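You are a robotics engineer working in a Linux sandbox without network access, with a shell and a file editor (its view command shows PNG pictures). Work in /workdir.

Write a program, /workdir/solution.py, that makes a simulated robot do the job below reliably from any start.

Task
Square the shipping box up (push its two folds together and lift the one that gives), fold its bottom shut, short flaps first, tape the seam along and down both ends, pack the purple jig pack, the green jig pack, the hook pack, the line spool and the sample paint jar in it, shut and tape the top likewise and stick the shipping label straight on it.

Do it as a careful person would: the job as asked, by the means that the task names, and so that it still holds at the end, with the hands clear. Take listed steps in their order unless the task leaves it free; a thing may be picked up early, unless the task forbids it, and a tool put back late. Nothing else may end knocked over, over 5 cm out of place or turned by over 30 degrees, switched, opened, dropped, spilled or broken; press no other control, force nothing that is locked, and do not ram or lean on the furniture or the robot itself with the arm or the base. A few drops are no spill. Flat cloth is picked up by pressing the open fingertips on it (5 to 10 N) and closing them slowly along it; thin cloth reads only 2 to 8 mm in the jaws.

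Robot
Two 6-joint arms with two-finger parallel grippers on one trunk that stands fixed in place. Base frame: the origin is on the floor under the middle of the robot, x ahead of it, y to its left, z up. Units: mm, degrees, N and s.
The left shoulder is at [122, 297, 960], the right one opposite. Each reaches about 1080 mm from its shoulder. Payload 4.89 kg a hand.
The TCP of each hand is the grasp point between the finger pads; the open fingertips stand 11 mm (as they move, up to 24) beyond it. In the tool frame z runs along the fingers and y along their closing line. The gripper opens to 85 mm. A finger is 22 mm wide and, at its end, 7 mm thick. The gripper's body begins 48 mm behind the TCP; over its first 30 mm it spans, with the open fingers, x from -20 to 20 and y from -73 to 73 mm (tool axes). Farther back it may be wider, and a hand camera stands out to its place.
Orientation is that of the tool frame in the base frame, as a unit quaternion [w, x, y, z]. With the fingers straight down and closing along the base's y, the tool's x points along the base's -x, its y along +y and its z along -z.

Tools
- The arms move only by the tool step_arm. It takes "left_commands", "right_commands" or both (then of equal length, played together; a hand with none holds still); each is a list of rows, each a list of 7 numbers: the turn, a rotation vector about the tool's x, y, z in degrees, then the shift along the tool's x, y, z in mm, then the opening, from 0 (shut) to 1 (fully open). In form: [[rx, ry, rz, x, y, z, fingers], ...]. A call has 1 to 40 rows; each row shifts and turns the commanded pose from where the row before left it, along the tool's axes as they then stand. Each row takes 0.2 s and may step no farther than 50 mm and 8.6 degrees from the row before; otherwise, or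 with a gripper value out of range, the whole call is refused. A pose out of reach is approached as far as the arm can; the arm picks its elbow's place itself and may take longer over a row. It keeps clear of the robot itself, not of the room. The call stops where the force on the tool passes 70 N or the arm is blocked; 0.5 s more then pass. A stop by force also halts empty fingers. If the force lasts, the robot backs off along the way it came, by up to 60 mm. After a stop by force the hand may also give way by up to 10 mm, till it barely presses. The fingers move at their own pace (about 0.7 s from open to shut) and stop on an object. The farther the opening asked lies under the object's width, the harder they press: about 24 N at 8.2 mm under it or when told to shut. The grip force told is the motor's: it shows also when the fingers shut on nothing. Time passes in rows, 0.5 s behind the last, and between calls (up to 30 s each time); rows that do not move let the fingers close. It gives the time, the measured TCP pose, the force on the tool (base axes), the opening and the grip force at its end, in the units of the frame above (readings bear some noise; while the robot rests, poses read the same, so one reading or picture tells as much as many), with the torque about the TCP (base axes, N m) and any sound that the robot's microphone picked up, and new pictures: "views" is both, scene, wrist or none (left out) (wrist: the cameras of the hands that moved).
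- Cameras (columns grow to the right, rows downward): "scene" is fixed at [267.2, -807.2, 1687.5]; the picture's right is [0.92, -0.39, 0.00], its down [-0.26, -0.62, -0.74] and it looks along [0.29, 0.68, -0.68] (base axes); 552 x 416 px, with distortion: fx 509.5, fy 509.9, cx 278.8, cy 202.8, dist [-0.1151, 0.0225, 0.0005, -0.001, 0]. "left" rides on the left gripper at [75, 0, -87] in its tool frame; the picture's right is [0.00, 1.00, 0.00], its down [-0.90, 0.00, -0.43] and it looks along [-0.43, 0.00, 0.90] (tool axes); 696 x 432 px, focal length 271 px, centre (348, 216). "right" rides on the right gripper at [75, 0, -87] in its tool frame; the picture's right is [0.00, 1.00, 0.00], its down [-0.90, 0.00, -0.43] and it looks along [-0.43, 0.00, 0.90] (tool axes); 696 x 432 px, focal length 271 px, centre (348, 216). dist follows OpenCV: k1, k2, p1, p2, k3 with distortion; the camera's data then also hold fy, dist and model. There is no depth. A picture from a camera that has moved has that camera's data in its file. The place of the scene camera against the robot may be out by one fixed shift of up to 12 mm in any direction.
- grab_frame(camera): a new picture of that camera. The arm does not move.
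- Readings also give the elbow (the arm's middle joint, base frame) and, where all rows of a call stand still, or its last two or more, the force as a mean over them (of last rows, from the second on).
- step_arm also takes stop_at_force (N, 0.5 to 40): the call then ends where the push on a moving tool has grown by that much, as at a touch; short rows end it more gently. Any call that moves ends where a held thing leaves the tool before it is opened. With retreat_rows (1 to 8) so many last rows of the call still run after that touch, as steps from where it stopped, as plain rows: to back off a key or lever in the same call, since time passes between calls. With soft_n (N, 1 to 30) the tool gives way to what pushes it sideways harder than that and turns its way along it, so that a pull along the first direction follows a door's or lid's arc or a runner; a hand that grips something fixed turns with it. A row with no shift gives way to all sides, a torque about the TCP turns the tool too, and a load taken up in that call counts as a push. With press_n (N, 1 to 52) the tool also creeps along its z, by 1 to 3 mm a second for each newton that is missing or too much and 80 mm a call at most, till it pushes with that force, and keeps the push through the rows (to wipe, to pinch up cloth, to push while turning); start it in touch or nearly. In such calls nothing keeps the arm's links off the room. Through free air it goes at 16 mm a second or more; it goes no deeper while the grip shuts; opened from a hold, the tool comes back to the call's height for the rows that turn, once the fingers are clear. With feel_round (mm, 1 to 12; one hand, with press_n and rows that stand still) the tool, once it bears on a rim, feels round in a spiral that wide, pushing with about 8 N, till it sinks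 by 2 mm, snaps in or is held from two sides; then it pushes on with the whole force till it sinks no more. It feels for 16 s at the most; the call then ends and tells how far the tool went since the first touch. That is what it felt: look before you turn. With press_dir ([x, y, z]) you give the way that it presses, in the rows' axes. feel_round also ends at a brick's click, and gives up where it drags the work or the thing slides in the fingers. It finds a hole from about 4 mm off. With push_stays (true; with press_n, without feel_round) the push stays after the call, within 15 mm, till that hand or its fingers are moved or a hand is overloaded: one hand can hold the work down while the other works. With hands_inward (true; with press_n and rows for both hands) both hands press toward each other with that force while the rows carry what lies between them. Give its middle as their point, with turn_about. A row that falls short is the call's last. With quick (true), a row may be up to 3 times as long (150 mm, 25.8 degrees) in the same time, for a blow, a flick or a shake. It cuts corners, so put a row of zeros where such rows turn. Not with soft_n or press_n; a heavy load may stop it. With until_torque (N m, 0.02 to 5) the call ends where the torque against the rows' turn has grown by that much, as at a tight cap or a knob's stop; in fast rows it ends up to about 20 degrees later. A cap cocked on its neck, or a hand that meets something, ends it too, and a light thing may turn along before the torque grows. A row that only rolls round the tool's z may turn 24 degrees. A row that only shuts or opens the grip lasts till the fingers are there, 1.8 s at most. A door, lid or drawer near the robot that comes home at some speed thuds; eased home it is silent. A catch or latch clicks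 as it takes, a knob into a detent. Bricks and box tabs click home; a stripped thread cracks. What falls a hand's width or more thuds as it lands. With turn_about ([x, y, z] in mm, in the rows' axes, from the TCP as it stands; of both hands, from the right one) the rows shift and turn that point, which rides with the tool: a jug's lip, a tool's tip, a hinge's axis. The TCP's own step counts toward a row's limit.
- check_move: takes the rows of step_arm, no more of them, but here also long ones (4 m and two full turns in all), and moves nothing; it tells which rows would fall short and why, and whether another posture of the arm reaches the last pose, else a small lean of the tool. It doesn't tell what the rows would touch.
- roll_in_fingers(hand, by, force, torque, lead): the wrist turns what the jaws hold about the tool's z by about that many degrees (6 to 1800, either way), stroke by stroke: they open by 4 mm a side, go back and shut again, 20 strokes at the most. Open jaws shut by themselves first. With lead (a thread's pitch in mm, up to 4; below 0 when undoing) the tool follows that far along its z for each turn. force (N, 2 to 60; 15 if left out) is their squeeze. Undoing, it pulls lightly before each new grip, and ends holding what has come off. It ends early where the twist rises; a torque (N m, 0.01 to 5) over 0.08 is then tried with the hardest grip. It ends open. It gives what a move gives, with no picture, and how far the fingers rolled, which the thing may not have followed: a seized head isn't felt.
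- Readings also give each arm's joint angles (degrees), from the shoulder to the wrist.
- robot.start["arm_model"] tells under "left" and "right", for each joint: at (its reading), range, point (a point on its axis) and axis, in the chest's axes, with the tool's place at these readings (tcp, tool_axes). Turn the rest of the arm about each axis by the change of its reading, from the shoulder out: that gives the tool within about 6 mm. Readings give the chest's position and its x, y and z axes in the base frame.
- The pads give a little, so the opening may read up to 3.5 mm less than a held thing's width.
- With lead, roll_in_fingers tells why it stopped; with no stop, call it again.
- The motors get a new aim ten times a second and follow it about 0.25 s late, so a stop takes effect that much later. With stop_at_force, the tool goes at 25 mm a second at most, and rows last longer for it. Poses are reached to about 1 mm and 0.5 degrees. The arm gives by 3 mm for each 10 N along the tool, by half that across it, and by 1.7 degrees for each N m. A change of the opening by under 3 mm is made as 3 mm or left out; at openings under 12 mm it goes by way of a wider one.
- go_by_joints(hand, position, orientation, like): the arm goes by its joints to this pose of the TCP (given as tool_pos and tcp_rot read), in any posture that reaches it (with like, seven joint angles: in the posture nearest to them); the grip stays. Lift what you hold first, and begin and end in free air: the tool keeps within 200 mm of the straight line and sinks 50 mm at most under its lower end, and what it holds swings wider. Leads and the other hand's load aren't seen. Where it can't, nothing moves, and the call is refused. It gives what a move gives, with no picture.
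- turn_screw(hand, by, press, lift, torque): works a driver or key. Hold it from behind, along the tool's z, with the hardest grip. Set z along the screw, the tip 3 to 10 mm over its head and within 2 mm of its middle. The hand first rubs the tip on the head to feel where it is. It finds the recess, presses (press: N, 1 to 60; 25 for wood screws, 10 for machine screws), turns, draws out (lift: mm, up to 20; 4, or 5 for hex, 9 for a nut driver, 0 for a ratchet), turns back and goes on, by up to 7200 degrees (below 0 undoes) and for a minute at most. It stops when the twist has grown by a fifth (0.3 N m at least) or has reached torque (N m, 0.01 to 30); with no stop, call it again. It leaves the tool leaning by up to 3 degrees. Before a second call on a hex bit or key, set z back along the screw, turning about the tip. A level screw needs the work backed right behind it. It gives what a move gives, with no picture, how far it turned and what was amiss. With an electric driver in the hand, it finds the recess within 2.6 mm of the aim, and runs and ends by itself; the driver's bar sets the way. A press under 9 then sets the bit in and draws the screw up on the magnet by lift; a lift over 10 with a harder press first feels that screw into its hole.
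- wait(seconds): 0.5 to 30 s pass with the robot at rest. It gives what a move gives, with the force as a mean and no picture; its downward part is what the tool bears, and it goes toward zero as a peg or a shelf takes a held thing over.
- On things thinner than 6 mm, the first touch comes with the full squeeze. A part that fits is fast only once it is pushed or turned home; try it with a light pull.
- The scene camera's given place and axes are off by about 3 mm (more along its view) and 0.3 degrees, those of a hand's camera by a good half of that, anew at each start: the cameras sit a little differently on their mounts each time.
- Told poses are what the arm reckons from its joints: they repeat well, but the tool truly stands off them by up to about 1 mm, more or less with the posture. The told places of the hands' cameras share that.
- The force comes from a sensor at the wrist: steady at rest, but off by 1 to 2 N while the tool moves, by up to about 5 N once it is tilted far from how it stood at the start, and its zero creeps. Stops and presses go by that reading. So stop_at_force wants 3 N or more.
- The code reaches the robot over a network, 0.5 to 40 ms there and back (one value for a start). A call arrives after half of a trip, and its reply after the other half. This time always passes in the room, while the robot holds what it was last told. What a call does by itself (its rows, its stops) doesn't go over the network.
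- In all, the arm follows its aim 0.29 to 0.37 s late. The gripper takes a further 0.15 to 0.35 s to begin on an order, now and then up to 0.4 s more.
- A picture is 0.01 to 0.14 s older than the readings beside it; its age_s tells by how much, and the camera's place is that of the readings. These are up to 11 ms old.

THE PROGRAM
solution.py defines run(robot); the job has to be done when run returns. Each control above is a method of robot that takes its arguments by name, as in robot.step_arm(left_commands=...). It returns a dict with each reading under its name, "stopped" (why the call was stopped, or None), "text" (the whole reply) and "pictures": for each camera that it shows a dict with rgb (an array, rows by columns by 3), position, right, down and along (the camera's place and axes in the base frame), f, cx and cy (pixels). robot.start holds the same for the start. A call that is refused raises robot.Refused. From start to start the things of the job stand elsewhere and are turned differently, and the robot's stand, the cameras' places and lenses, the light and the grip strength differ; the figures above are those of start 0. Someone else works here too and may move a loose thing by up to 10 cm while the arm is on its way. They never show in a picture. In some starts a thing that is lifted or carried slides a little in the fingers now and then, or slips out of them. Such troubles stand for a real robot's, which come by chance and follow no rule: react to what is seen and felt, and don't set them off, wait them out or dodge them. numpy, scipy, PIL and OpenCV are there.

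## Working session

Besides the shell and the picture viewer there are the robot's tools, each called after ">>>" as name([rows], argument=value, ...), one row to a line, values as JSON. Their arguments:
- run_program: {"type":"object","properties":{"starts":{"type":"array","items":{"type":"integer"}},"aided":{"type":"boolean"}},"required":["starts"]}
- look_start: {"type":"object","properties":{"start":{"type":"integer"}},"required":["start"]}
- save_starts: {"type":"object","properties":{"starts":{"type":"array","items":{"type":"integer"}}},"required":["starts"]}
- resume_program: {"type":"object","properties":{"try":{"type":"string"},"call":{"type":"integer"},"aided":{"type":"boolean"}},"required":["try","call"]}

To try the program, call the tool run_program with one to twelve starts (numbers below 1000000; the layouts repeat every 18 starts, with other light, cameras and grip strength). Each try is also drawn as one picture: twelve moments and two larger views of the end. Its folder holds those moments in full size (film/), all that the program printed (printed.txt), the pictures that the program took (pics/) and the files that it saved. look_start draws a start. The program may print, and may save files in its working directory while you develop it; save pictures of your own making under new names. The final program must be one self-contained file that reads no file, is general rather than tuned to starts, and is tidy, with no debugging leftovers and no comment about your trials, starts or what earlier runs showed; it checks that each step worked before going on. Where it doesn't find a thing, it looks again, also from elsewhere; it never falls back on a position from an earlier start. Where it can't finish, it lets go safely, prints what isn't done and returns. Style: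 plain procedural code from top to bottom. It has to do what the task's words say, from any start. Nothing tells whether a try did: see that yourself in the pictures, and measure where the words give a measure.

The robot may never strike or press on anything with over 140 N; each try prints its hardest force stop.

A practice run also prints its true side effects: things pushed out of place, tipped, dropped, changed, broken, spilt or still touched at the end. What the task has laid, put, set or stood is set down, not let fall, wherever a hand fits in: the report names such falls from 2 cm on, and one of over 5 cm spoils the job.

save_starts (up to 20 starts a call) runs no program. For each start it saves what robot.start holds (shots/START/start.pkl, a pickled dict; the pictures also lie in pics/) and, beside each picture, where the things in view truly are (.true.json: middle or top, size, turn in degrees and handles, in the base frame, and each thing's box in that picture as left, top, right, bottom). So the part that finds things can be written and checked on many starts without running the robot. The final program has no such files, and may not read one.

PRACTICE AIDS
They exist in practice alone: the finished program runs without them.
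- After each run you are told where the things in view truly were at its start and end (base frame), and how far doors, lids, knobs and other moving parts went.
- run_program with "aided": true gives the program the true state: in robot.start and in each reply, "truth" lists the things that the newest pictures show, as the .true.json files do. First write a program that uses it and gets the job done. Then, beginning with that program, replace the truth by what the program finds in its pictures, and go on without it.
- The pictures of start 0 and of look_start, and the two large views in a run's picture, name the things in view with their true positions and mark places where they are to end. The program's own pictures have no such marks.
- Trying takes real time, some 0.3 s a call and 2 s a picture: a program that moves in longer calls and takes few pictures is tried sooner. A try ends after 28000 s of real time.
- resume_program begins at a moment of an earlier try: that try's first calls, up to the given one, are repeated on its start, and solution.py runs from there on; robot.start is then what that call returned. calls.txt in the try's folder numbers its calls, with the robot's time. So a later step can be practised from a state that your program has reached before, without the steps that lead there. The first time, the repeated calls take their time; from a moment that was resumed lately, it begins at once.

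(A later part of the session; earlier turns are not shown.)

>>> run_program(starts=[700,701,702,703,704,705,706,707,708,709,710,711])

```text
start 700: the program ran to its end; ended at 823 s after 351 calls; force stops 0; side effects: none; picture: runs/074_start700/film.png
truly, at the start (base frame, mm): jig pack middle [724.0, 552.0, 754.0], turned -6.0 degrees; shipping box inside top [784.0, 240.0, 833.0], turned -90.0 degrees; jig pack middle [740.0, 448.0, 754.0], turned 151.0 degrees; hook pack middle [772.0, -95.0, 752.0], turned 149.0 degrees; line spool middle [724.0, -204.0, 752.0], turned -137.0 degrees; sample paint jar middle [848.0, 606.0, 767.0], turned -177.0 degrees; shipping label middle [883.0, 483.0, 815.0], turned -71.0 degrees; shipping box back bottom flap middle [733.0, 60.0, 752.0], turned to 0.0 degrees (shut 90.0, open 0.0); shipping box right bottom flap middle [737.0, 30.0, 745.0], turned to -0.0 degrees (shut 90.0, open 0.0); shipping box back wall middle [824.0, 60.0, 752.0], turned to 178.0 degrees (shut 90.0, open 0.0); label feeder middle [900.0, 488.0, 777.0], turned -71.0 degrees; shipping box front bottom flap middle [733.0, 240.0, 742.0], turned to 0.0 degrees (shut 90.0, open 0.0); shipping box left bottom flap middle [737.0, 270.0, 749.0], turned to 0.0 degrees (shut 90.0, open 0.0)
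truly, at the end (base frame, mm): shipping box middle [729.0, 30.0, 787.0], turned 167.0 degrees; shipping label middle [734.0, 80.0, 835.0], turned -103.0 degrees; shipping box front top flap middle [740.0, 75.0, 833.0], turned to 90.1 degrees (shut 90.0, open 0.0); label feeder middle [900.0, 488.0, 777.0], turned -71.0 degrees; shipping box back wall middle [765.0, 211.0, 787.0], turned to 92.0 degrees (shut 90.0, open 0.0); shipping box back top flap middle [755.0, 166.0, 833.0], turned to 90.1 degrees (shut 90.0, open 0.0); shipping box right top flap middle [673.0, 139.0, 829.0], turned to 89.9 degrees (shut 90.0, open 0.0)
truly, parts that move: shipping box back bottom flap turns from 90 (shut) to 0 (open) degrees: 0 at the start, -0.3 to 90.3 on the way, 90 at the end; shipping box right bottom flap turns from 90 (shut) to 0 (open) degrees: -0 at the start, -0 to 92.8 on the way, 89.7 at the end; shipping box back wall turns from 90 (shut) to 0 (open) degrees: 178 at the start, 46.8 to 178 on the way, 92 at the end; shipping box front bottom flap turns from 90 (shut) to 0 (open) degrees: 0 at the start, -4.1 to 90.3 on the way, 90 at the end; shipping box left bottom flap turns from 90 (shut) to 0 (open) degrees: 0 at the start, -0.3 to 135.8 on the way, 89.7 at the end; shipping box left wall turns from 90 (shut) to 0 (open) degrees: 2 at the start, 2 to 133.2 on the way, 88 at the end; shipping box left top flap turns from 90 (shut) to 0 (open) degrees: 0 at the start, 0 to 91.2 on the way, 89.9 at the end; shipping box front top flap turns from 90 (shut) to 0 (open) degrees: 0 at the start, -0.3 to 90.3 on the way, 90.1 at the end
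The box is packed, taped and labelled.

start 701: the program ran to its end; ended at 792 s after 351 calls; force stops 0; side effects: none; picture: runs/074_start701/film.png
truly, at the start (base frame, mm): shipping box middle [824.0, 240.0, 742.0], turned -90.0 degrees; jig pack middle [731.0, 545.0, 754.0], turned -104.0 degrees; shipping box inside top [784.0, 240.0, 833.0], turned -90.0 degrees; jig pack middle [731.0, 435.0, 754.0], turned -3.0 degrees; hook pack middle [729.0, -116.0, 752.0], turned -127.0 degrees; line spool middle [817.0, -204.0, 752.0], turned 97.0 degrees; sample paint jar middle [809.0, 686.0, 767.0], turned -165.0 degrees; shipping label middle [886.0, 487.0, 815.0], turned -79.0 degrees; shipping box right bottom flap middle [737.0, 30.0, 745.0], turned to -0.0 degrees (shut 90.0, open 0.0); shipping box back bottom flap middle [733.0, 60.0, 752.0], turned to 0.0 degrees (shut 90.0, open 0.0); shipping box left bottom flap middle [737.0, 270.0, 749.0], turned to 0.0 degrees (shut 90.0, open 0.0); label feeder middle [903.0, 491.0, 777.0], turned -79.0 degrees; shipping box front bottom flap middle [733.0, 240.0, 742.0], turned to 0.0 degrees (shut 90.0, open 0.0); shipping box back wall middle [824.0, 60.0, 752.0], turned to 178.0 degrees (shut 90.0, open 0.0); shipping box left wall middle [824.0, 270.0, 749.0], turned to 2.0 degrees (shut 90.0, open 0.0)
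truly, at the end (base frame, mm): shipping box middle [729.0, 31.0, 787.0], turned 168.0 degrees; shipping label middle [733.0, 82.0, 835.0], turned -103.0 degrees; shipping box front top flap middle [739.0, 76.0, 833.0], turned to 90.1 degrees (shut 90.0, open 0.0); label feeder middle [903.0, 491.0, 777.0], turned -79.0 degrees; shipping box back wall middle [763.0, 212.0, 787.0], turned to 92.0 degrees (shut 90.0, open 0.0); shipping box back top flap middle [753.0, 167.0, 833.0], turned to 90.1 degrees (shut 90.0, open 0.0); shipping box right top flap middle [672.0, 139.0, 829.0], turned to 89.9 degrees (shut 90.0, open 0.0)
truly, parts that move: shipping box right bottom flap turns from 90 (shut) to 0 (open) degrees: -0 at the start, -0.4 to 133.4 on the way, 89.7 at the end; shipping box back bottom flap turns from 90 (shut) to 0 (open) degrees: 0 at the start, -0.1 to 90.3 on the way, 90 at the end; shipping box left bottom flap turns from 90 (shut) to 0 (open) degrees: 0 at the start, -0.2 to 135 on the way, 89.7 at the end; shipping box front bottom flap turns from 90 (shut) to 0 (open) degrees: 0 at the start, -4.2 to 90.3 on the way, 90 at the end; shipping box back wall turns from 90 (shut) to 0 (open) degrees: 178 at the start, 47.4 to 178 on the way, 92 at the end; shipping box left wall turns from 90 (shut) to 0 (open) degrees: 2 at the start, 2 to 132.6 on the way, 88 at the end; shipping box left top flap turns from 90 (shut) to 0 (open) degrees: 0 at the start, 0 to 90.7 on the way, 89.9 at the end; shipping box front top flap turns from 90 (shut) to 0 (open) degrees: 0 at the start, -0.8 to 90.3 on the way, 90.1 at the end
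The box is packed, taped and labelled.

start 702: the program ran to its end; ended at 716 s after 330 calls; force stops 0; side effects: none; picture: runs/074_start702/film.png
truly, at the start (base frame, mm): shipping box middle [774.0, 290.0, 742.0], turned -90.0 degrees; jig pack middle [697.0, 589.0, 754.0], turned 168.0 degrees; shipping box inside top [734.0, 290.0, 833.0], turned -90.0 degrees; jig pack middle [698.0, 499.0, 754.0], turned -3.0 degrees; hook pack middle [681.0, -78.0, 752.0], turned -58.0 degrees; line spool middle [657.0, -291.0, 752.0], turned 163.0 degrees; sample paint jar middle [837.0, 709.0, 767.0], turned 7.0 degrees; shipping label middle [908.0, 542.0, 815.0], turned -121.0 degrees; shipping box back bottom flap middle [683.0, 110.0, 752.0], turned to 0.0 degrees (shut 90.0, open 0.0); shipping box right bottom flap middle [687.0, 80.0, 745.0], turned to -0.0 degrees (shut 90.0, open 0.0); shipping box left bottom flap middle [686.0, 320.0, 749.0], turned to 0.0 degrees (shut 90.0, open 0.0)
truly, at the end (base frame, mm): shipping box middle [734.0, 32.0, 787.0], turned 169.0 degrees; shipping label middle [908.0, 542.0, 815.0], turned -121.0 degrees; label feeder middle [924.0, 533.0, 777.0], turned -121.0 degrees; spare tape roll middle [947.0, 700.0, 764.0], turned -90.0 degrees; spare tape roll middle [1097.0, 585.0, 764.0], turned -90.0 degrees; shipping box front top flap middle [743.0, 76.0, 833.0], turned to 90.2 degrees (shut 90.0, open 0.0); shipping box back wall middle [764.0, 213.0, 787.0], turned to 92.1 degrees (shut 90.0, open 0.0); shipping box right top flap middle [675.0, 139.0, 829.0], turned to 89.9 degrees (shut 90.0, open 0.0)
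truly, parts that move: shipping box back bottom flap turns from 90 (shut) to 0 (open) degrees: 0 at the start, -0.3 to 90.3 on the way, 90 at the end; shipping box right bottom flap turns from 90 (shut) to 0 (open) degrees: -0 at the start, -0.4 to 135.6 on the way, 89.7 at the end; shipping box left bottom flap turns from 90 (shut) to 0 (open) degrees: 0 at the start, -0.8 to 136.3 on the way, 89.7 at the end; shipping box left wall turns from 90 (shut) to 0 (open) degrees: 2 at the start, 2 to 133.8 on the way, 87.9 at the end; shipping box front bottom flap turns from 90 (shut) to 0 (open) degrees: 0 at the start, -3.4 to 90.3 on the way, 90 at the end; shipping box left top flap turns from 90 (shut) to 0 (open) degrees: 0 at the start, 0 to 91.4 on the way, 89.9 at the end; shipping box front top flap turns from 90 (shut) to 0 (open) degrees: 0 at the start, 0 to 90.3 on the way, 90.2 at the end; shipping box right wall turns from 90 (shut) to 0 (open) degrees: 2 at the start, 2 to 133.8 on the way, 87.9 at the end
Trying again, as the label was lost from sight.
Trying again, as the label was lost from sight.
Stopped, as the label was lost from sight. Not done: labelling.

start 703: the program ran to its end; ended at 782 s after 353 calls; force stops 0; side effects: none; picture: runs/074_start703/film.png
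truly, at the start (base frame, mm): shipping box middle [824.0, 290.0, 742.0], turned -90.0 degrees; jig pack middle [730.0, 520.0, 754.0], turned -19.0 degrees; shipping box inside top [784.0, 290.0, 833.0], turned -90.0 degrees; jig pack middle [847.0, 668.0, 754.0], turned -112.0 degrees; hook pack middle [715.0, -82.0, 752.0], turned -61.0 degrees; line spool middle [676.0, -223.0, 752.0], turned 5.0 degrees; sample paint jar middle [751.0, 643.0, 767.0], turned 153.0 degrees; shipping label middle [907.0, 498.0, 815.0], turned -87.0 degrees; shipping box right bottom flap middle [737.0, 80.0, 745.0], turned to -0.0 degrees (shut 90.0, open 0.0); shipping box back bottom flap middle [733.0, 110.0, 752.0], turned to 0.0 degrees (shut 90.0, open 0.0); shipping box left bottom flap middle [737.0, 320.0, 749.0], turned to 0.0 degrees (shut 90.0, open 0.0); shipping box front bottom flap middle [733.0, 290.0, 742.0], turned to 0.0 degrees (shut 90.0, open 0.0); shipping box back wall middle [824.0, 110.0, 752.0], turned to 178.0 degrees (shut 90.0, open 0.0); shipping box left wall middle [824.0, 320.0, 749.0], turned to 2.0 degrees (shut 90.0, open 0.0)
truly, at the end (base frame, mm): shipping box middle [732.0, 34.0, 787.0], turned 168.0 degrees; shipping label middle [734.0, 83.0, 835.0], turned -102.0 degrees; shipping box front top flap middle [741.0, 79.0, 833.0], turned to 90.1 degrees (shut 90.0, open 0.0); shipping box back top flap middle [754.0, 170.0, 833.0], turned to 90.1 degrees (shut 90.0, open 0.0); shipping box back wall middle [764.0, 215.0, 787.0], turned to 92.0 degrees (shut 90.0, open 0.0); shipping box right top flap middle [673.0, 142.0, 829.0], turned to 89.9 degrees (shut 90.0, open 0.0); label feeder middle [925.0, 499.0, 777.0], turned -87.0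 degrees
truly, parts that move: shipping box right bottom flap turns from 90 (shut) to 0 (open) degrees: -0 at the start, -0.2 to 133.1 on the way, 89.7 at the end; shipping box back bottom flap turns from 90 (shut) to 0 (open) degrees: 0 at the start, 0 to 90.3 on the way, 90 at the end; shipping box left bottom flap turns from 90 (shut) to 0 (open) degrees: 0 at the start, -0.1 to 135.6 on the way, 89.7 at the end; shipping box front bottom flap turns from 90 (shut) to 0 (open) degrees: 0 at the start, -4.5 to 90.3 on the way, 90 at the end; shipping box back wall turns from 90 (shut) to 0 (open) degrees: 178 at the start, 46.9 to 178 on the way, 92 at the end; shipping box left wall turns from 90 (shut) to 0 (open) degrees: 2 at the start, 2 to 133.1 on the way, 88 at the end; shipping box left top flap turns from 90 (shut) to 0 (open) degrees: 0 at the start, 0 to 90.4 on the way, 89.9 at the end; shipping box front top flap turns from 90 (shut) to 0 (open) degrees: 0 at the start, 0 to 90.3 on the way, 90.1 at the end
The box is packed, taped and labelled.

start 704: the program ran to its end; ended at 797 s after 362 calls; force stops 0; side effects: none; picture: runs/074_start704/film.png
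truly, at the start (base frame, mm): shipping box middle [774.0, 240.0, 742.0], turned -90.0 degrees; jig pack middle [678.0, 467.0, 754.0], turned 28.0 degrees; shipping box inside top [734.0, 240.0, 833.0], turned -90.0 degrees; jig pack middle [813.0, 642.0, 754.0], turned 81.0 degrees; hook pack middle [719.0, -104.0, 752.0], turned 116.0 degrees; line spool middle [735.0, -250.0, 752.0], turned -3.0 degrees; sample paint jar middle [702.0, 561.0, 767.0], turned -33.0 degrees; shipping label middle [830.0, 459.0, 815.0], turned -102.0 degrees; shipping box back bottom flap middle [683.0, 60.0, 752.0], turned to 0.0 degrees (shut 90.0, open 0.0); shipping box right bottom flap middle [687.0, 30.0, 745.0], turned to -0.0 degrees (shut 90.0, open 0.0); shipping box back wall middle [774.0, 60.0, 752.0], turned to 178.0 degrees (shut 90.0, open 0.0)
truly, at the end (base frame, mm): shipping box middle [731.0, 32.0, 787.0], turned 168.0 degrees; shipping label middle [736.0, 80.0, 835.0], turned -103.0 degrees; label feeder middle [848.0, 455.0, 777.0], turned -102.0 degrees; shipping box front top flap middle [741.0, 77.0, 833.0], turned to 90.1 degrees (shut 90.0, open 0.0); shipping box back top flap middle [754.0, 168.0, 833.0], turned to 90.1 degrees (shut 90.0, open 0.0); shipping box back wall middle [764.0, 213.0, 787.0], turned to 92.0 degrees (shut 90.0, open 0.0); shipping box right top flap middle [673.0, 140.0, 829.0], turned to 89.9 degrees (shut 90.0, open 0.0)
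truly, parts that move: shipping box back bottom flap turns from 90 (shut) to 0 (open) degrees: 0 at the start, -0.5 to 90.3 on the way, 90 at the end; shipping box right bottom flap turns from 90 (shut) to 0 (open) degrees: -0 at the start, -0 to 91.7 on the way, 89.7 at the end; shipping box back wall turns from 90 (shut) to 0 (open) degrees: 178 at the start, 47.4 to 178 on the way, 92 at the end; shipping box left bottom flap turns from 90 (shut) to 0 (open) degrees: 0 at the start, -0.3 to 132.7 on the way, 89.7 at the end; shipping box left wall turns from 90 (shut) to 0 (open) degrees: 2 at the start, 2 to 132.6 on the way, 88 at the end; shipping box front bottom flap turns from 90 (shut) to 0 (open) degrees: 0 at the start, -4.3 to 90.3 on the way, 90 at the end; shipping box left top flap turns from 90 (shut) to 0 (open) degrees: 0 at the start, 0 to 90 on the way, 89.9 at the end; shipping box front top flap turns from 90 (shut) to 0 (open) degrees: 0 at the start, -0.1 to 90.3 on the way, 90.1 at the end
The box is packed, taped and labelled.

start 705: the program ran to its end; ended at 673 s after 297 calls; force stops 0; side effects: none; picture: runs/074_start705/film.png
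truly, at the start (base frame, mm): jig pack middle [753.0, 537.0, 754.0], turned 134.0 degrees; shipping box inside top [784.0, 290.0, 833.0], turned -90.0 degrees; jig pack middle [723.0, 674.0, 754.0], turned 66.0 degrees; hook pack middle [727.0, -44.0, 752.0], turned 156.0 degrees; line spool middle [822.0, -275.0, 752.0], turned 91.0 degrees; sample paint jar middle [852.0, 694.0, 767.0], turned 85.0 degrees; shipping label middle [890.0, 503.0, 815.0], turned -71.0 degrees; shipping box right bottom flap middle [737.0, 80.0, 745.0], turned to -0.0 degrees (shut 90.0, open 0.0); shipping box back bottom flap middle [733.0, 110.0, 752.0], turned to 0.0 degrees (shut 90.0, open 0.0); shipping box back wall middle [824.0, 110.0, 752.0], turned to 178.0 degrees (shut 90.0, open 0.0); shipping box front bottom flap middle [733.0, 290.0, 742.0], turned to 0.0 degrees (shut 90.0, open 0.0); shipping box left bottom flap middle [737.0, 320.0, 749.0], turned to 0.0 degrees (shut 90.0, open 0.0)
truly, at the end (base frame, mm): shipping box middle [729.0, 31.0, 787.0], turned 167.0 degrees; line spool middle [762.0, 103.0, 786.0], turned -15.0 degrees; shipping label middle [890.0, 503.0, 815.0], turned -71.0 degrees; shipping box right top flap middle [672.0, 140.0, 830.0], turned to 88.9 degrees (shut 90.0, open 0.0); shipping box back top flap middle [755.0, 176.0, 861.0], turned to 53.0 degrees (shut 90.0, open 0.0); shipping box front top flap middle [737.0, 67.0, 861.0], turned to 52.7 degrees (shut 90.0, open 0.0); shipping box right wall middle [627.0, 148.0, 787.0], turned to 87.9 degrees (shut 90.0, open 0.0); shipping box left top flap middle [820.0, 103.0, 830.0], turned to 88.9 degrees (shut 90.0, open 0.0); shipping box back wall middle [763.0, 212.0, 787.0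], turned to 92.1 degrees (shut 90.0, open 0.0); shipping box back bottom flap middle [753.0, 167.0, 742.0], turned to 90.0 degrees (shut 90.0, open 0.0); shipping box left wall middle [865.0, 95.0, 787.0], turned to 87.9 degrees (shut 90.0, open 0.0); red tape gun middle [967.0, -89.0, 769.0], turned -63.0 degrees; shipping leaflet middle [1119.0, 225.0, 873.0], turned -89.0 degrees
truly, parts that move: shipping box right bottom flap turns from 90 (shut) to 0 (open) degrees: -0 at the start, -0.4 to 133 on the way, 89.7 at the end; shipping box back bottom flap turns from 90 (shut) to 0 (open) degrees: 0 at the start, -0.3 to 90.3 on the way, 90 at the end; shipping box back wall turns from 90 (shut) to 0 (open) degrees: 178 at the start, 47.2 to 178 on the way, 92.1 at the end; shipping box front bottom flap turns from 90 (shut) to 0 (open) degrees: 0 at the start, -3.4 to 90.3 on the way, 90 at the end; shipping box left bottom flap turns from 90 (shut) to 0 (open) degrees: 0 at the start, -0.3 to 135.1 on the way, 89.8 at the end; shipping box left wall turns from 90 (shut) to 0 (open) degrees: 2 at the start, 2 to 132.8 on the way, 87.9 at the end; shipping box left top flap turns from 90 (shut) to 0 (open) degrees: 0 at the start, 0 to 91 on the way, 88.9 at the end; shipping box front top flap turns from 90 (shut) to 0 (open) degrees: 0 at the start, 0 to 89.8 on the way, 52.7 at the end
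Trying again, as the tape gun slipped out of the right hand.
Trying again, as a pose is out of reach.
Trying again, as a pose is out of reach.
Trying again, as a pose is out of reach.
Stopped, as a pose is out of reach. Not done: taping the top, labelling.

start 706: the program ran to its end; ended at 788 s after 350 calls; force stops 0; side effects: none; picture: runs/074_start706/film.png
truly, at the start (base frame, mm): jig pack middle [725.0, 532.0, 754.0], turned 137.0 degrees; shipping box inside top [784.0, 240.0, 833.0], turned -90.0 degrees; jig pack middle [724.0, 402.0, 754.0], turned 179.0 degrees; hook pack middle [753.0, -90.0, 752.0], turned -1.0 degrees; line spool middle [705.0, -285.0, 752.0], turned -70.0 degrees; sample paint jar middle [864.0, 625.0, 767.0], turned 83.0 degrees; shipping label middle [840.0, 456.0, 815.0], turned -86.0 degrees; shipping box back bottom flap middle [733.0, 60.0, 752.0], turned to 0.0 degrees (shut 90.0, open 0.0); shipping box right bottom flap middle [737.0, 30.0, 745.0], turned to -0.0 degrees (shut 90.0, open 0.0); shipping box back wall middle [824.0, 60.0, 752.0], turned to 178.0 degrees (shut 90.0, open 0.0); shipping box front bottom flap middle [733.0, 240.0, 742.0], turned to 0.0 degrees (shut 90.0, open 0.0); shipping box left bottom flap middle [737.0, 270.0, 749.0], turned to 0.0 degrees (shut 90.0, open 0.0); shipping box back top flap middle [915.0, 60.0, 752.0], turned to 0.0 degrees (shut 90.0, open 0.0)
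truly, at the end (base frame, mm): shipping box middle [733.0, 31.0, 787.0], turned 168.0 degrees; shipping label middle [736.0, 82.0, 835.0], turned -102.0 degrees; label feeder middle [858.0, 457.0, 777.0], turned -86.0 degrees; shipping box front top flap middle [742.0, 76.0, 833.0], turned to 90.1 degrees (shut 90.0, open 0.0); shipping box back wall middle [766.0, 212.0, 787.0], turned to 92.0 degrees (shut 90.0, open 0.0); shipping box back top flap middle [756.0, 167.0, 833.0], turned to 90.1 degrees (shut 90.0, open 0.0); shipping box right top flap middle [675.0, 139.0, 829.0], turned to 89.9 degrees (shut 90.0, open 0.0)
truly, parts that move: shipping box back bottom flap turns from 90 (shut) to 0 (open) degrees: 0 at the start, -0.3 to 90.3 on the way, 90 at the end; shipping box right bottom flap turns from 90 (shut) to 0 (open) degrees: -0 at the start, -0.4 to 133.9 on the way, 89.7 at the end; shipping box back wall turns from 90 (shut) to 0 (open) degrees: 178 at the start, 47.1 to 178 on the way, 92 at the end; shipping box front bottom flap turns from 90 (shut) to 0 (open) degrees: 0 at the start, -4.6 to 90.3 on the way, 90 at the end; shipping box left bottom flap turns from 90 (shut) to 0 (open) degrees: 0 at the start, -0.3 to 135.6 on the way, 89.7 at the end; shipping box back top flap turns from 90 (shut) to 0 (open) degrees: 0 at the start, 0 to 90.3 on the way, 90.1 at the end; shipping box left wall turns from 90 (shut) to 0 (open) degrees: 2 at the start, 2 to 132.9 on the way, 88 at the end; shipping box left top flap turns from 90 (shut) to 0 (open) degrees: 0 at the start, 0 to 91.2 on the way, 89.9 at the end
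The box is packed, taped and labelled.

start 707: the program ran to its end; ended at 807 s after 350 calls; force stops 0; side effects: none; picture: runs/074_start707/film.png
truly, at the start (base frame, mm): jig pack middle [734.0, 662.0, 754.0], turned 172.0 degrees; shipping box inside top [784.0, 240.0, 833.0], turned -90.0 degrees; jig pack middle [759.0, 507.0, 754.0], turned 137.0 degrees; hook pack middle [727.0, -113.0, 752.0], turned -96.0 degrees; line spool middle [724.0, -282.0, 752.0], turned 149.0 degrees; sample paint jar middle [842.0, 650.0, 767.0], turned 112.0 degrees; shipping label middle [933.0, 466.0, 815.0], turned -112.0 degrees; shipping box back bottom flap middle [733.0, 60.0, 752.0], turned to 0.0 degrees (shut 90.0, open 0.0); shipping box right bottom flap middle [737.0, 30.0, 745.0], turned to -0.0 degrees (shut 90.0, open 0.0); shipping box back wall middle [824.0, 60.0, 752.0], turned to 178.0 degrees (shut 90.0, open 0.0)
truly, at the end (base frame, mm): shipping box middle [732.0, 32.0, 787.0], turned 168.0 degrees; shipping label middle [735.0, 82.0, 835.0], turned -103.0 degrees; shipping box front top flap middle [742.0, 77.0, 833.0], turned to 90.1 degrees (shut 90.0, open 0.0); shipping box back top flap middle [755.0, 168.0, 833.0], turned to 90.1 degrees (shut 90.0, open 0.0); shipping box back wall middle [765.0, 213.0, 787.0], turned to 92.1 degrees (shut 90.0, open 0.0); shipping box right top flap middle [674.0, 140.0, 829.0], turned to 89.9 degrees (shut 90.0, open 0.0)
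truly, parts that move: shipping box back bottom flap turns from 90 (shut) to 0 (open) degrees: 0 at the start, -0.1 to 90.3 on the way, 90 at the end; shipping box right bottom flap turns from 90 (shut) to 0 (open) degrees: -0 at the start, -0.3 to 133.4 on the way, 89.7 at the end; shipping box back wall turns from 90 (shut) to 0 (open) degrees: 178 at the start, 46.9 to 178 on the way, 92.1 at the end; shipping box left bottom flap turns from 90 (shut) to 0 (open) degrees: 0 at the start, -0.3 to 134.1 on the way, 89.7 at the end; shipping box left wall turns from 90 (shut) to 0 (open) degrees: 2 at the start, 2 to 133.1 on the way, 87.9 at the end; shipping box front bottom flap turns from 90 (shut) to 0 (open) degrees: 0 at the start, -4.2 to 90.3 on the way, 90 at the end; shipping box left top flap turns from 90 (shut) to 0 (open) degrees: 0 at the start, 0 to 90 on the way, 89.9 at the end; shipping box front top flap turns from 90 (shut) to 0 (open) degrees: 0 at the start, 0 to 90.3 on the way, 90.1 at the end
The box is packed, taped and labelled.

start 708: the program ran to its end; ended at 840 s after 377 calls; force stops 0; side effects: none; picture: runs/074_start708/film.png
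truly, at the start (base frame, mm): jig pack middle [761.0, 519.0, 754.0], turned 166.0 degrees; shipping box inside top [734.0, 290.0, 833.0], turned -90.0 degrees; jig pack middle [736.0, 642.0, 754.0], turned 42.0 degrees; hook pack middle [687.0, -49.0, 752.0], turned 62.0 degrees; line spool middle [697.0, -269.0, 752.0], turned -88.0 degrees; sample paint jar middle [641.0, 705.0, 767.0], turned 82.0 degrees; shipping label middle [922.0, 509.0, 815.0], turned -93.0 degrees; shipping box back bottom flap middle [683.0, 110.0, 752.0], turned to 0.0 degrees (shut 90.0, open 0.0); shipping box right bottom flap middle [687.0, 80.0, 745.0], turned to -0.0 degrees (shut 90.0, open 0.0); shipping box back wall middle [774.0, 110.0, 752.0], turned to 178.0 degrees (shut 90.0, open 0.0); shipping box left bottom flap middle [687.0, 320.0, 749.0], turned to 0.0 degrees (shut 90.0, open 0.0); shipping box front bottom flap middle [683.0, 290.0, 742.0], turned to 0.0 degrees (shut 90.0, open 0.0); shipping box back top flap middle [865.0, 110.0, 752.0], turned to 0.0 degrees (shut 90.0, open 0.0); shipping box left wall middle [774.0, 320.0, 749.0], turned to 2.0 degrees (shut 90.0, open 0.0)
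truly, at the end (base frame, mm): shipping box middle [734.0, 32.0, 787.0], turned 168.0 degrees; shipping label middle [738.0, 82.0, 835.0], turned -102.0 degrees; shipping box front top flap middle [743.0, 77.0, 833.0], turned to 90.1 degrees (shut 90.0, open 0.0); shipping box back top flap middle [756.0, 169.0, 833.0], turned to 90.1 degrees (shut 90.0, open 0.0); shipping box back wall middle [765.0, 213.0, 787.0], turned to 92.1 degrees (shut 90.0, open 0.0); shipping box right top flap middle [675.0, 140.0, 829.0], turned to 89.9 degrees (shut 90.0, open 0.0)
truly, parts that move: shipping box back bottom flap turns from 90 (shut) to 0 (open) degrees: 0 at the start, -0.1 to 90.3 on the way, 90 at the end; shipping box right bottom flap turns from 90 (shut) to 0 (open) degrees: -0 at the start, -0 to 92.3 on the way, 89.7 at the end; shipping box back wall turns from 90 (shut) to 0 (open) degrees: 178 at the start, 47 to 178 on the way, 92.1 at the end; shipping box left bottom flap turns from 90 (shut) to 0 (open) degrees: 0 at the start, -0.3 to 136.1 on the way, 89.7 at the end; shipping box front bottom flap turns from 90 (shut) to 0 (open) degrees: 0 at the start, -3.7 to 90.3 on the way, 90 at the end; shipping box back top flap turns from 90 (shut) to 0 (open) degrees: 0 at the start, -0.8 to 90.3 on the way, 90.1 at the end; shipping box left wall turns from 90 (shut) to 0 (open) degrees: 2 at the start, 2 to 133 on the way, 87.9 at the end; shipping box left top flap turns from 90 (shut) to 0 (open) degrees: 0 at the start, 0 to 90.9 on the way, 89.9 at the end
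Trying again, as the left hand missed the green jig pack.
The box is packed, taped and labelled.

start 709: the program ran to its end; ended at 808 s after 359 calls; force stops 0; side effects: none; picture: runs/074_start709/film.png
truly, at the start (base frame, mm): shipping box middle [824.0, 240.0, 742.0], turned -90.0 degrees; jig pack middle [775.0, 557.0, 754.0], turned 19.0 degrees; shipping box inside top [784.0, 240.0, 833.0], turned -90.0 degrees; jig pack middle [775.0, 453.0, 754.0], turned -9.0 degrees; hook pack middle [734.0, -102.0, 752.0], turned -10.0 degrees; line spool middle [711.0, -179.0, 752.0], turned -164.0 degrees; sample paint jar middle [853.0, 691.0, 767.0], turned -116.0 degrees; shipping label middle [915.0, 456.0, 815.0], turned -91.0 degrees; shipping box back bottom flap middle [733.0, 60.0, 752.0], turned to 0.0 degrees (shut 90.0, open 0.0); shipping box right bottom flap middle [737.0, 30.0, 745.0], turned to -0.0 degrees (shut 90.0, open 0.0); shipping box back wall middle [824.0, 60.0, 752.0], turned to 178.0 degrees (shut 90.0, open 0.0); shipping box left bottom flap middle [737.0, 270.0, 749.0], turned to 0.0 degrees (shut 90.0, open 0.0); shipping box front bottom flap middle [733.0, 240.0, 742.0], turned to 0.0 degrees (shut 90.0, open 0.0); shipping box left wall middle [824.0, 270.0, 749.0], turned to 2.0 degrees (shut 90.0, open 0.0); shipping box back top flap middle [915.0, 60.0, 752.0], turned to 0.0 degrees (shut 90.0, open 0.0); label feeder middle [933.0, 456.0, 777.0], turned -91.0 degrees
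truly, at the end (base frame, mm): shipping box middle [732.0, 31.0, 787.0], turned 167.0 degrees; shipping label middle [735.0, 80.0, 835.0], turned -103.0 degrees; shipping box front top flap middle [742.0, 76.0, 833.0], turned to 90.1 degrees (shut 90.0, open 0.0); shipping box back wall middle [766.0, 212.0, 787.0], turned to 92.1 degrees (shut 90.0, open 0.0); shipping box back top flap middle [756.0, 167.0, 833.0], turned to 90.1 degrees (shut 90.0, open 0.0); shipping box right top flap middle [675.0, 139.0, 829.0], turned to 89.9 degrees (shut 90.0, open 0.0)
truly, parts that move: shipping box back bottom flap turns from 90 (shut) to 0 (open) degrees: 0 at the start, -0.1 to 90.3 on the way, 90 at the end; shipping box right bottom flap turns from 90 (shut) to 0 (open) degrees: -0 at the start, -0.3 to 133.4 on the way, 89.7 at the end; shipping box back wall turns from 90 (shut) to 0 (open) degrees: 178 at the start, 47 to 178 on the way, 92.1 at the end; shipping box left bottom flap turns from 90 (shut) to 0 (open) degrees: 0 at the start, -0.2 to 134.8 on the way, 89.7 at the end; shipping box front bottom flap turns from 90 (shut) to 0 (open) degrees: 0 at the start, -4 to 90.3 on the way, 90 at the end; shipping box left wall turns from 90 (shut) to 0 (open) degrees: 2 at the start, 2 to 133 on the way, 87.9 at the end; shipping box back top flap turns from 90 (shut) to 0 (open) degrees: 0 at the start, -0.4 to 90.3 on the way, 90.1 at the end; shipping box left top flap turns from 90 (shut) to 0 (open) degrees: 0 at the start, 0 to 90.1 on the way, 89.9 at the end
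Trying again, as the tape gun slipped out of the right hand.
The box is packed, taped and labelled.

start 710: the program ran to its end; ended at 820 s after 360 calls; force stops 0; side effects: none; picture: runs/074_start710/film.png
truly, at the start (base frame, mm): jig pack middle [693.0, 551.0, 754.0], turned -12.0 degrees; shipping box inside top [734.0, 290.0, 833.0], turned -90.0 degrees; jig pack middle [692.0, 723.0, 754.0], turned 58.0 degrees; hook pack middle [731.0, -158.0, 752.0], turned -164.0 degrees; line spool middle [715.0, -263.0, 752.0], turned 29.0 degrees; sample paint jar middle [823.0, 647.0, 767.0], turned 0.0 degrees; shipping label middle [907.0, 512.0, 815.0], turned -107.0 degrees; shipping box back bottom flap middle [683.0, 110.0, 752.0], turned to 0.0 degrees (shut 90.0, open 0.0); shipping box back wall middle [774.0, 110.0, 752.0], turned to 178.0 degrees (shut 90.0, open 0.0); shipping box back top flap middle [865.0, 110.0, 752.0], turned to 0.0 degrees (shut 90.0, open 0.0); shipping box left bottom flap middle [687.0, 320.0, 749.0], turned to 0.0 degrees (shut 90.0, open 0.0); shipping box front bottom flap middle [683.0, 290.0, 742.0], turned to 0.0 degrees (shut 90.0, open 0.0)
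truly, at the end (base frame, mm): shipping box middle [734.0, 31.0, 787.0], turned 168.0 degrees; shipping label middle [738.0, 81.0, 835.0], turned -103.0 degrees; shipping box front top flap middle [743.0, 75.0, 833.0], turned to 90.1 degrees (shut 90.0, open 0.0); shipping box back wall middle [766.0, 211.0, 787.0], turned to 92.1 degrees (shut 90.0, open 0.0); shipping box back top flap middle [756.0, 167.0, 833.0], turned to 90.1 degrees (shut 90.0, open 0.0); label feeder middle [924.0, 507.0, 777.0], turned -107.0 degrees; shipping box right top flap middle [676.0, 138.0, 829.0], turned to 89.9 degrees (shut 90.0, open 0.0)
truly, parts that move: shipping box back bottom flap turns from 90 (shut) to 0 (open) degrees: 0 at the start, -0.3 to 90.3 on the way, 90 at the end; shipping box back wall turns from 90 (shut) to 0 (open) degrees: 178 at the start, 47.4 to 178 on the way, 92.1 at the end; shipping box back top flap turns from 90 (shut) to 0 (open) degrees: 0 at the start, -1.2 to 90.3 on the way, 90.1 at the end; shipping box left bottom flap turns from 90 (shut) to 0 (open) degrees: 0 at the start, -0.4 to 136.8 on the way, 89.8 at the end; shipping box front bottom flap turns from 90 (shut) to 0 (open) degrees: 0 at the start, -4.8 to 90.3 on the way, 90.1 at the end; shipping box left wall turns from 90 (shut) to 0 (open) degrees: 2 at the start, 2 to 132.6 on the way, 87.9 at the end; shipping box left top flap turns from 90 (shut) to 0 (open) degrees: 0 at the start, 0 to 90.7 on the way, 89.9 at the end; shipping box front top flap turns from 90 (shut) to 0 (open) degrees: 0 at the start, 0 to 90.3 on the way, 90.1 at the end
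Trying again, as the tape gun slipped out of the right hand.
The box is packed, taped and labelled.

start 711: the program ran to its end; ended at 897 s after 392 calls; force stops 0; side effects: none; picture: runs/074_start711/film.png
truly, at the start (base frame, mm): shipping box middle [774.0, 340.0, 742.0], turned -90.0 degrees; jig pack middle [726.0, 594.0, 754.0], turned 167.0 degrees; shipping box inside top [734.0, 340.0, 833.0], turned -90.0 degrees; jig pack middle [787.0, 502.0, 754.0], turned -14.0 degrees; hook pack middle [711.0, -78.0, 752.0], turned 62.0 degrees; line spool middle [716.0, -212.0, 752.0], turned 111.0 degrees; sample paint jar middle [804.0, 697.0, 767.0], turned 66.0 degrees; shipping label middle [912.0, 580.0, 815.0], turned -84.0 degrees; shipping box back bottom flap middle [683.0, 160.0, 752.0], turned to 0.0 degrees (shut 90.0, open 0.0); shipping box right bottom flap middle [687.0, 130.0, 745.0], turned to -0.0 degrees (shut 90.0, open 0.0); shipping box left bottom flap middle [687.0, 370.0, 749.0], turned to 0.0 degrees (shut 90.0, open 0.0)
truly, at the end (base frame, mm): shipping box middle [732.0, 33.0, 787.0], turned 168.0 degrees; shipping label middle [735.0, 83.0, 835.0], turned -103.0 degrees; shipping box front top flap middle [742.0, 78.0, 833.0], turned to 90.1 degrees (shut 90.0, open 0.0); shipping box back top flap middle [756.0, 169.0, 833.0], turned to 90.1 degrees (shut 90.0, open 0.0); shipping box back wall middle [765.0, 214.0, 787.0], turned to 92.1 degrees (shut 90.0, open 0.0); shipping box right top flap middle [675.0, 141.0, 829.0], turned to 89.9 degrees (shut 90.0, open 0.0)
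truly, parts that move: shipping box back bottom flap turns from 90 (shut) to 0 (open) degrees: 0 at the start, -0.2 to 90.3 on the way, 90 at the end; shipping box right bottom flap turns from 90 (shut) to 0 (open) degrees: -0 at the start, -0 to 90.8 on the way, 89.7 at the end; shipping box left bottom flap turns from 90 (shut) to 0 (open) degrees: 0 at the start, -0.3 to 133.2 on the way, 89.7 at the end; shipping box left wall turns from 90 (shut) to 0 (open) degrees: 2 at the start, 2 to 133.3 on the way, 87.9 at the end; shipping box front bottom flap turns from 90 (shut) to 0 (open) degrees: 0 at the start, -4.4 to 90.3 on the way, 90 at the end; shipping box left top flap turns from 90 (shut) to 0 (open) degrees: 0 at the start, 0 to 90 on the way, 89.9 at the end; shipping box front top flap turns from 90 (shut) to 0 (open) degrees: 0 at the start, 0 to 90.3 on the way, 90.1 at the end; shipping box back wall turns from 90 (shut) to 0 (open) degrees: 178 at the start, 46.7 to 178 on the way, 92.1 at the end
Trying again, as a fingertip came down on something.
Trying again, as the tape gun slid in the fingers.
Trying again, as the sample paint jar slipped out of the left hand.
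The box is packed, taped and labelled.
```

```bash
cd /workdir; ls; ls runs | tail -30
```

```text
__pycache__
dev
pics
runs
shots
solution.py
start0
summ.py
069_start568
069_start574
070_start552
070_start560
070_start565
070_start568
071_start560
071_start578
072_start0
072_start1
072_start2
072_start560
073_start2
073_start555
073_start560
073_start568
073_start601
073_start606
074_start700
074_start701
074_start702
074_start703
074_start704
074_start705
074_start706
074_start707
074_start708
074_start709
074_start710
074_start711
```

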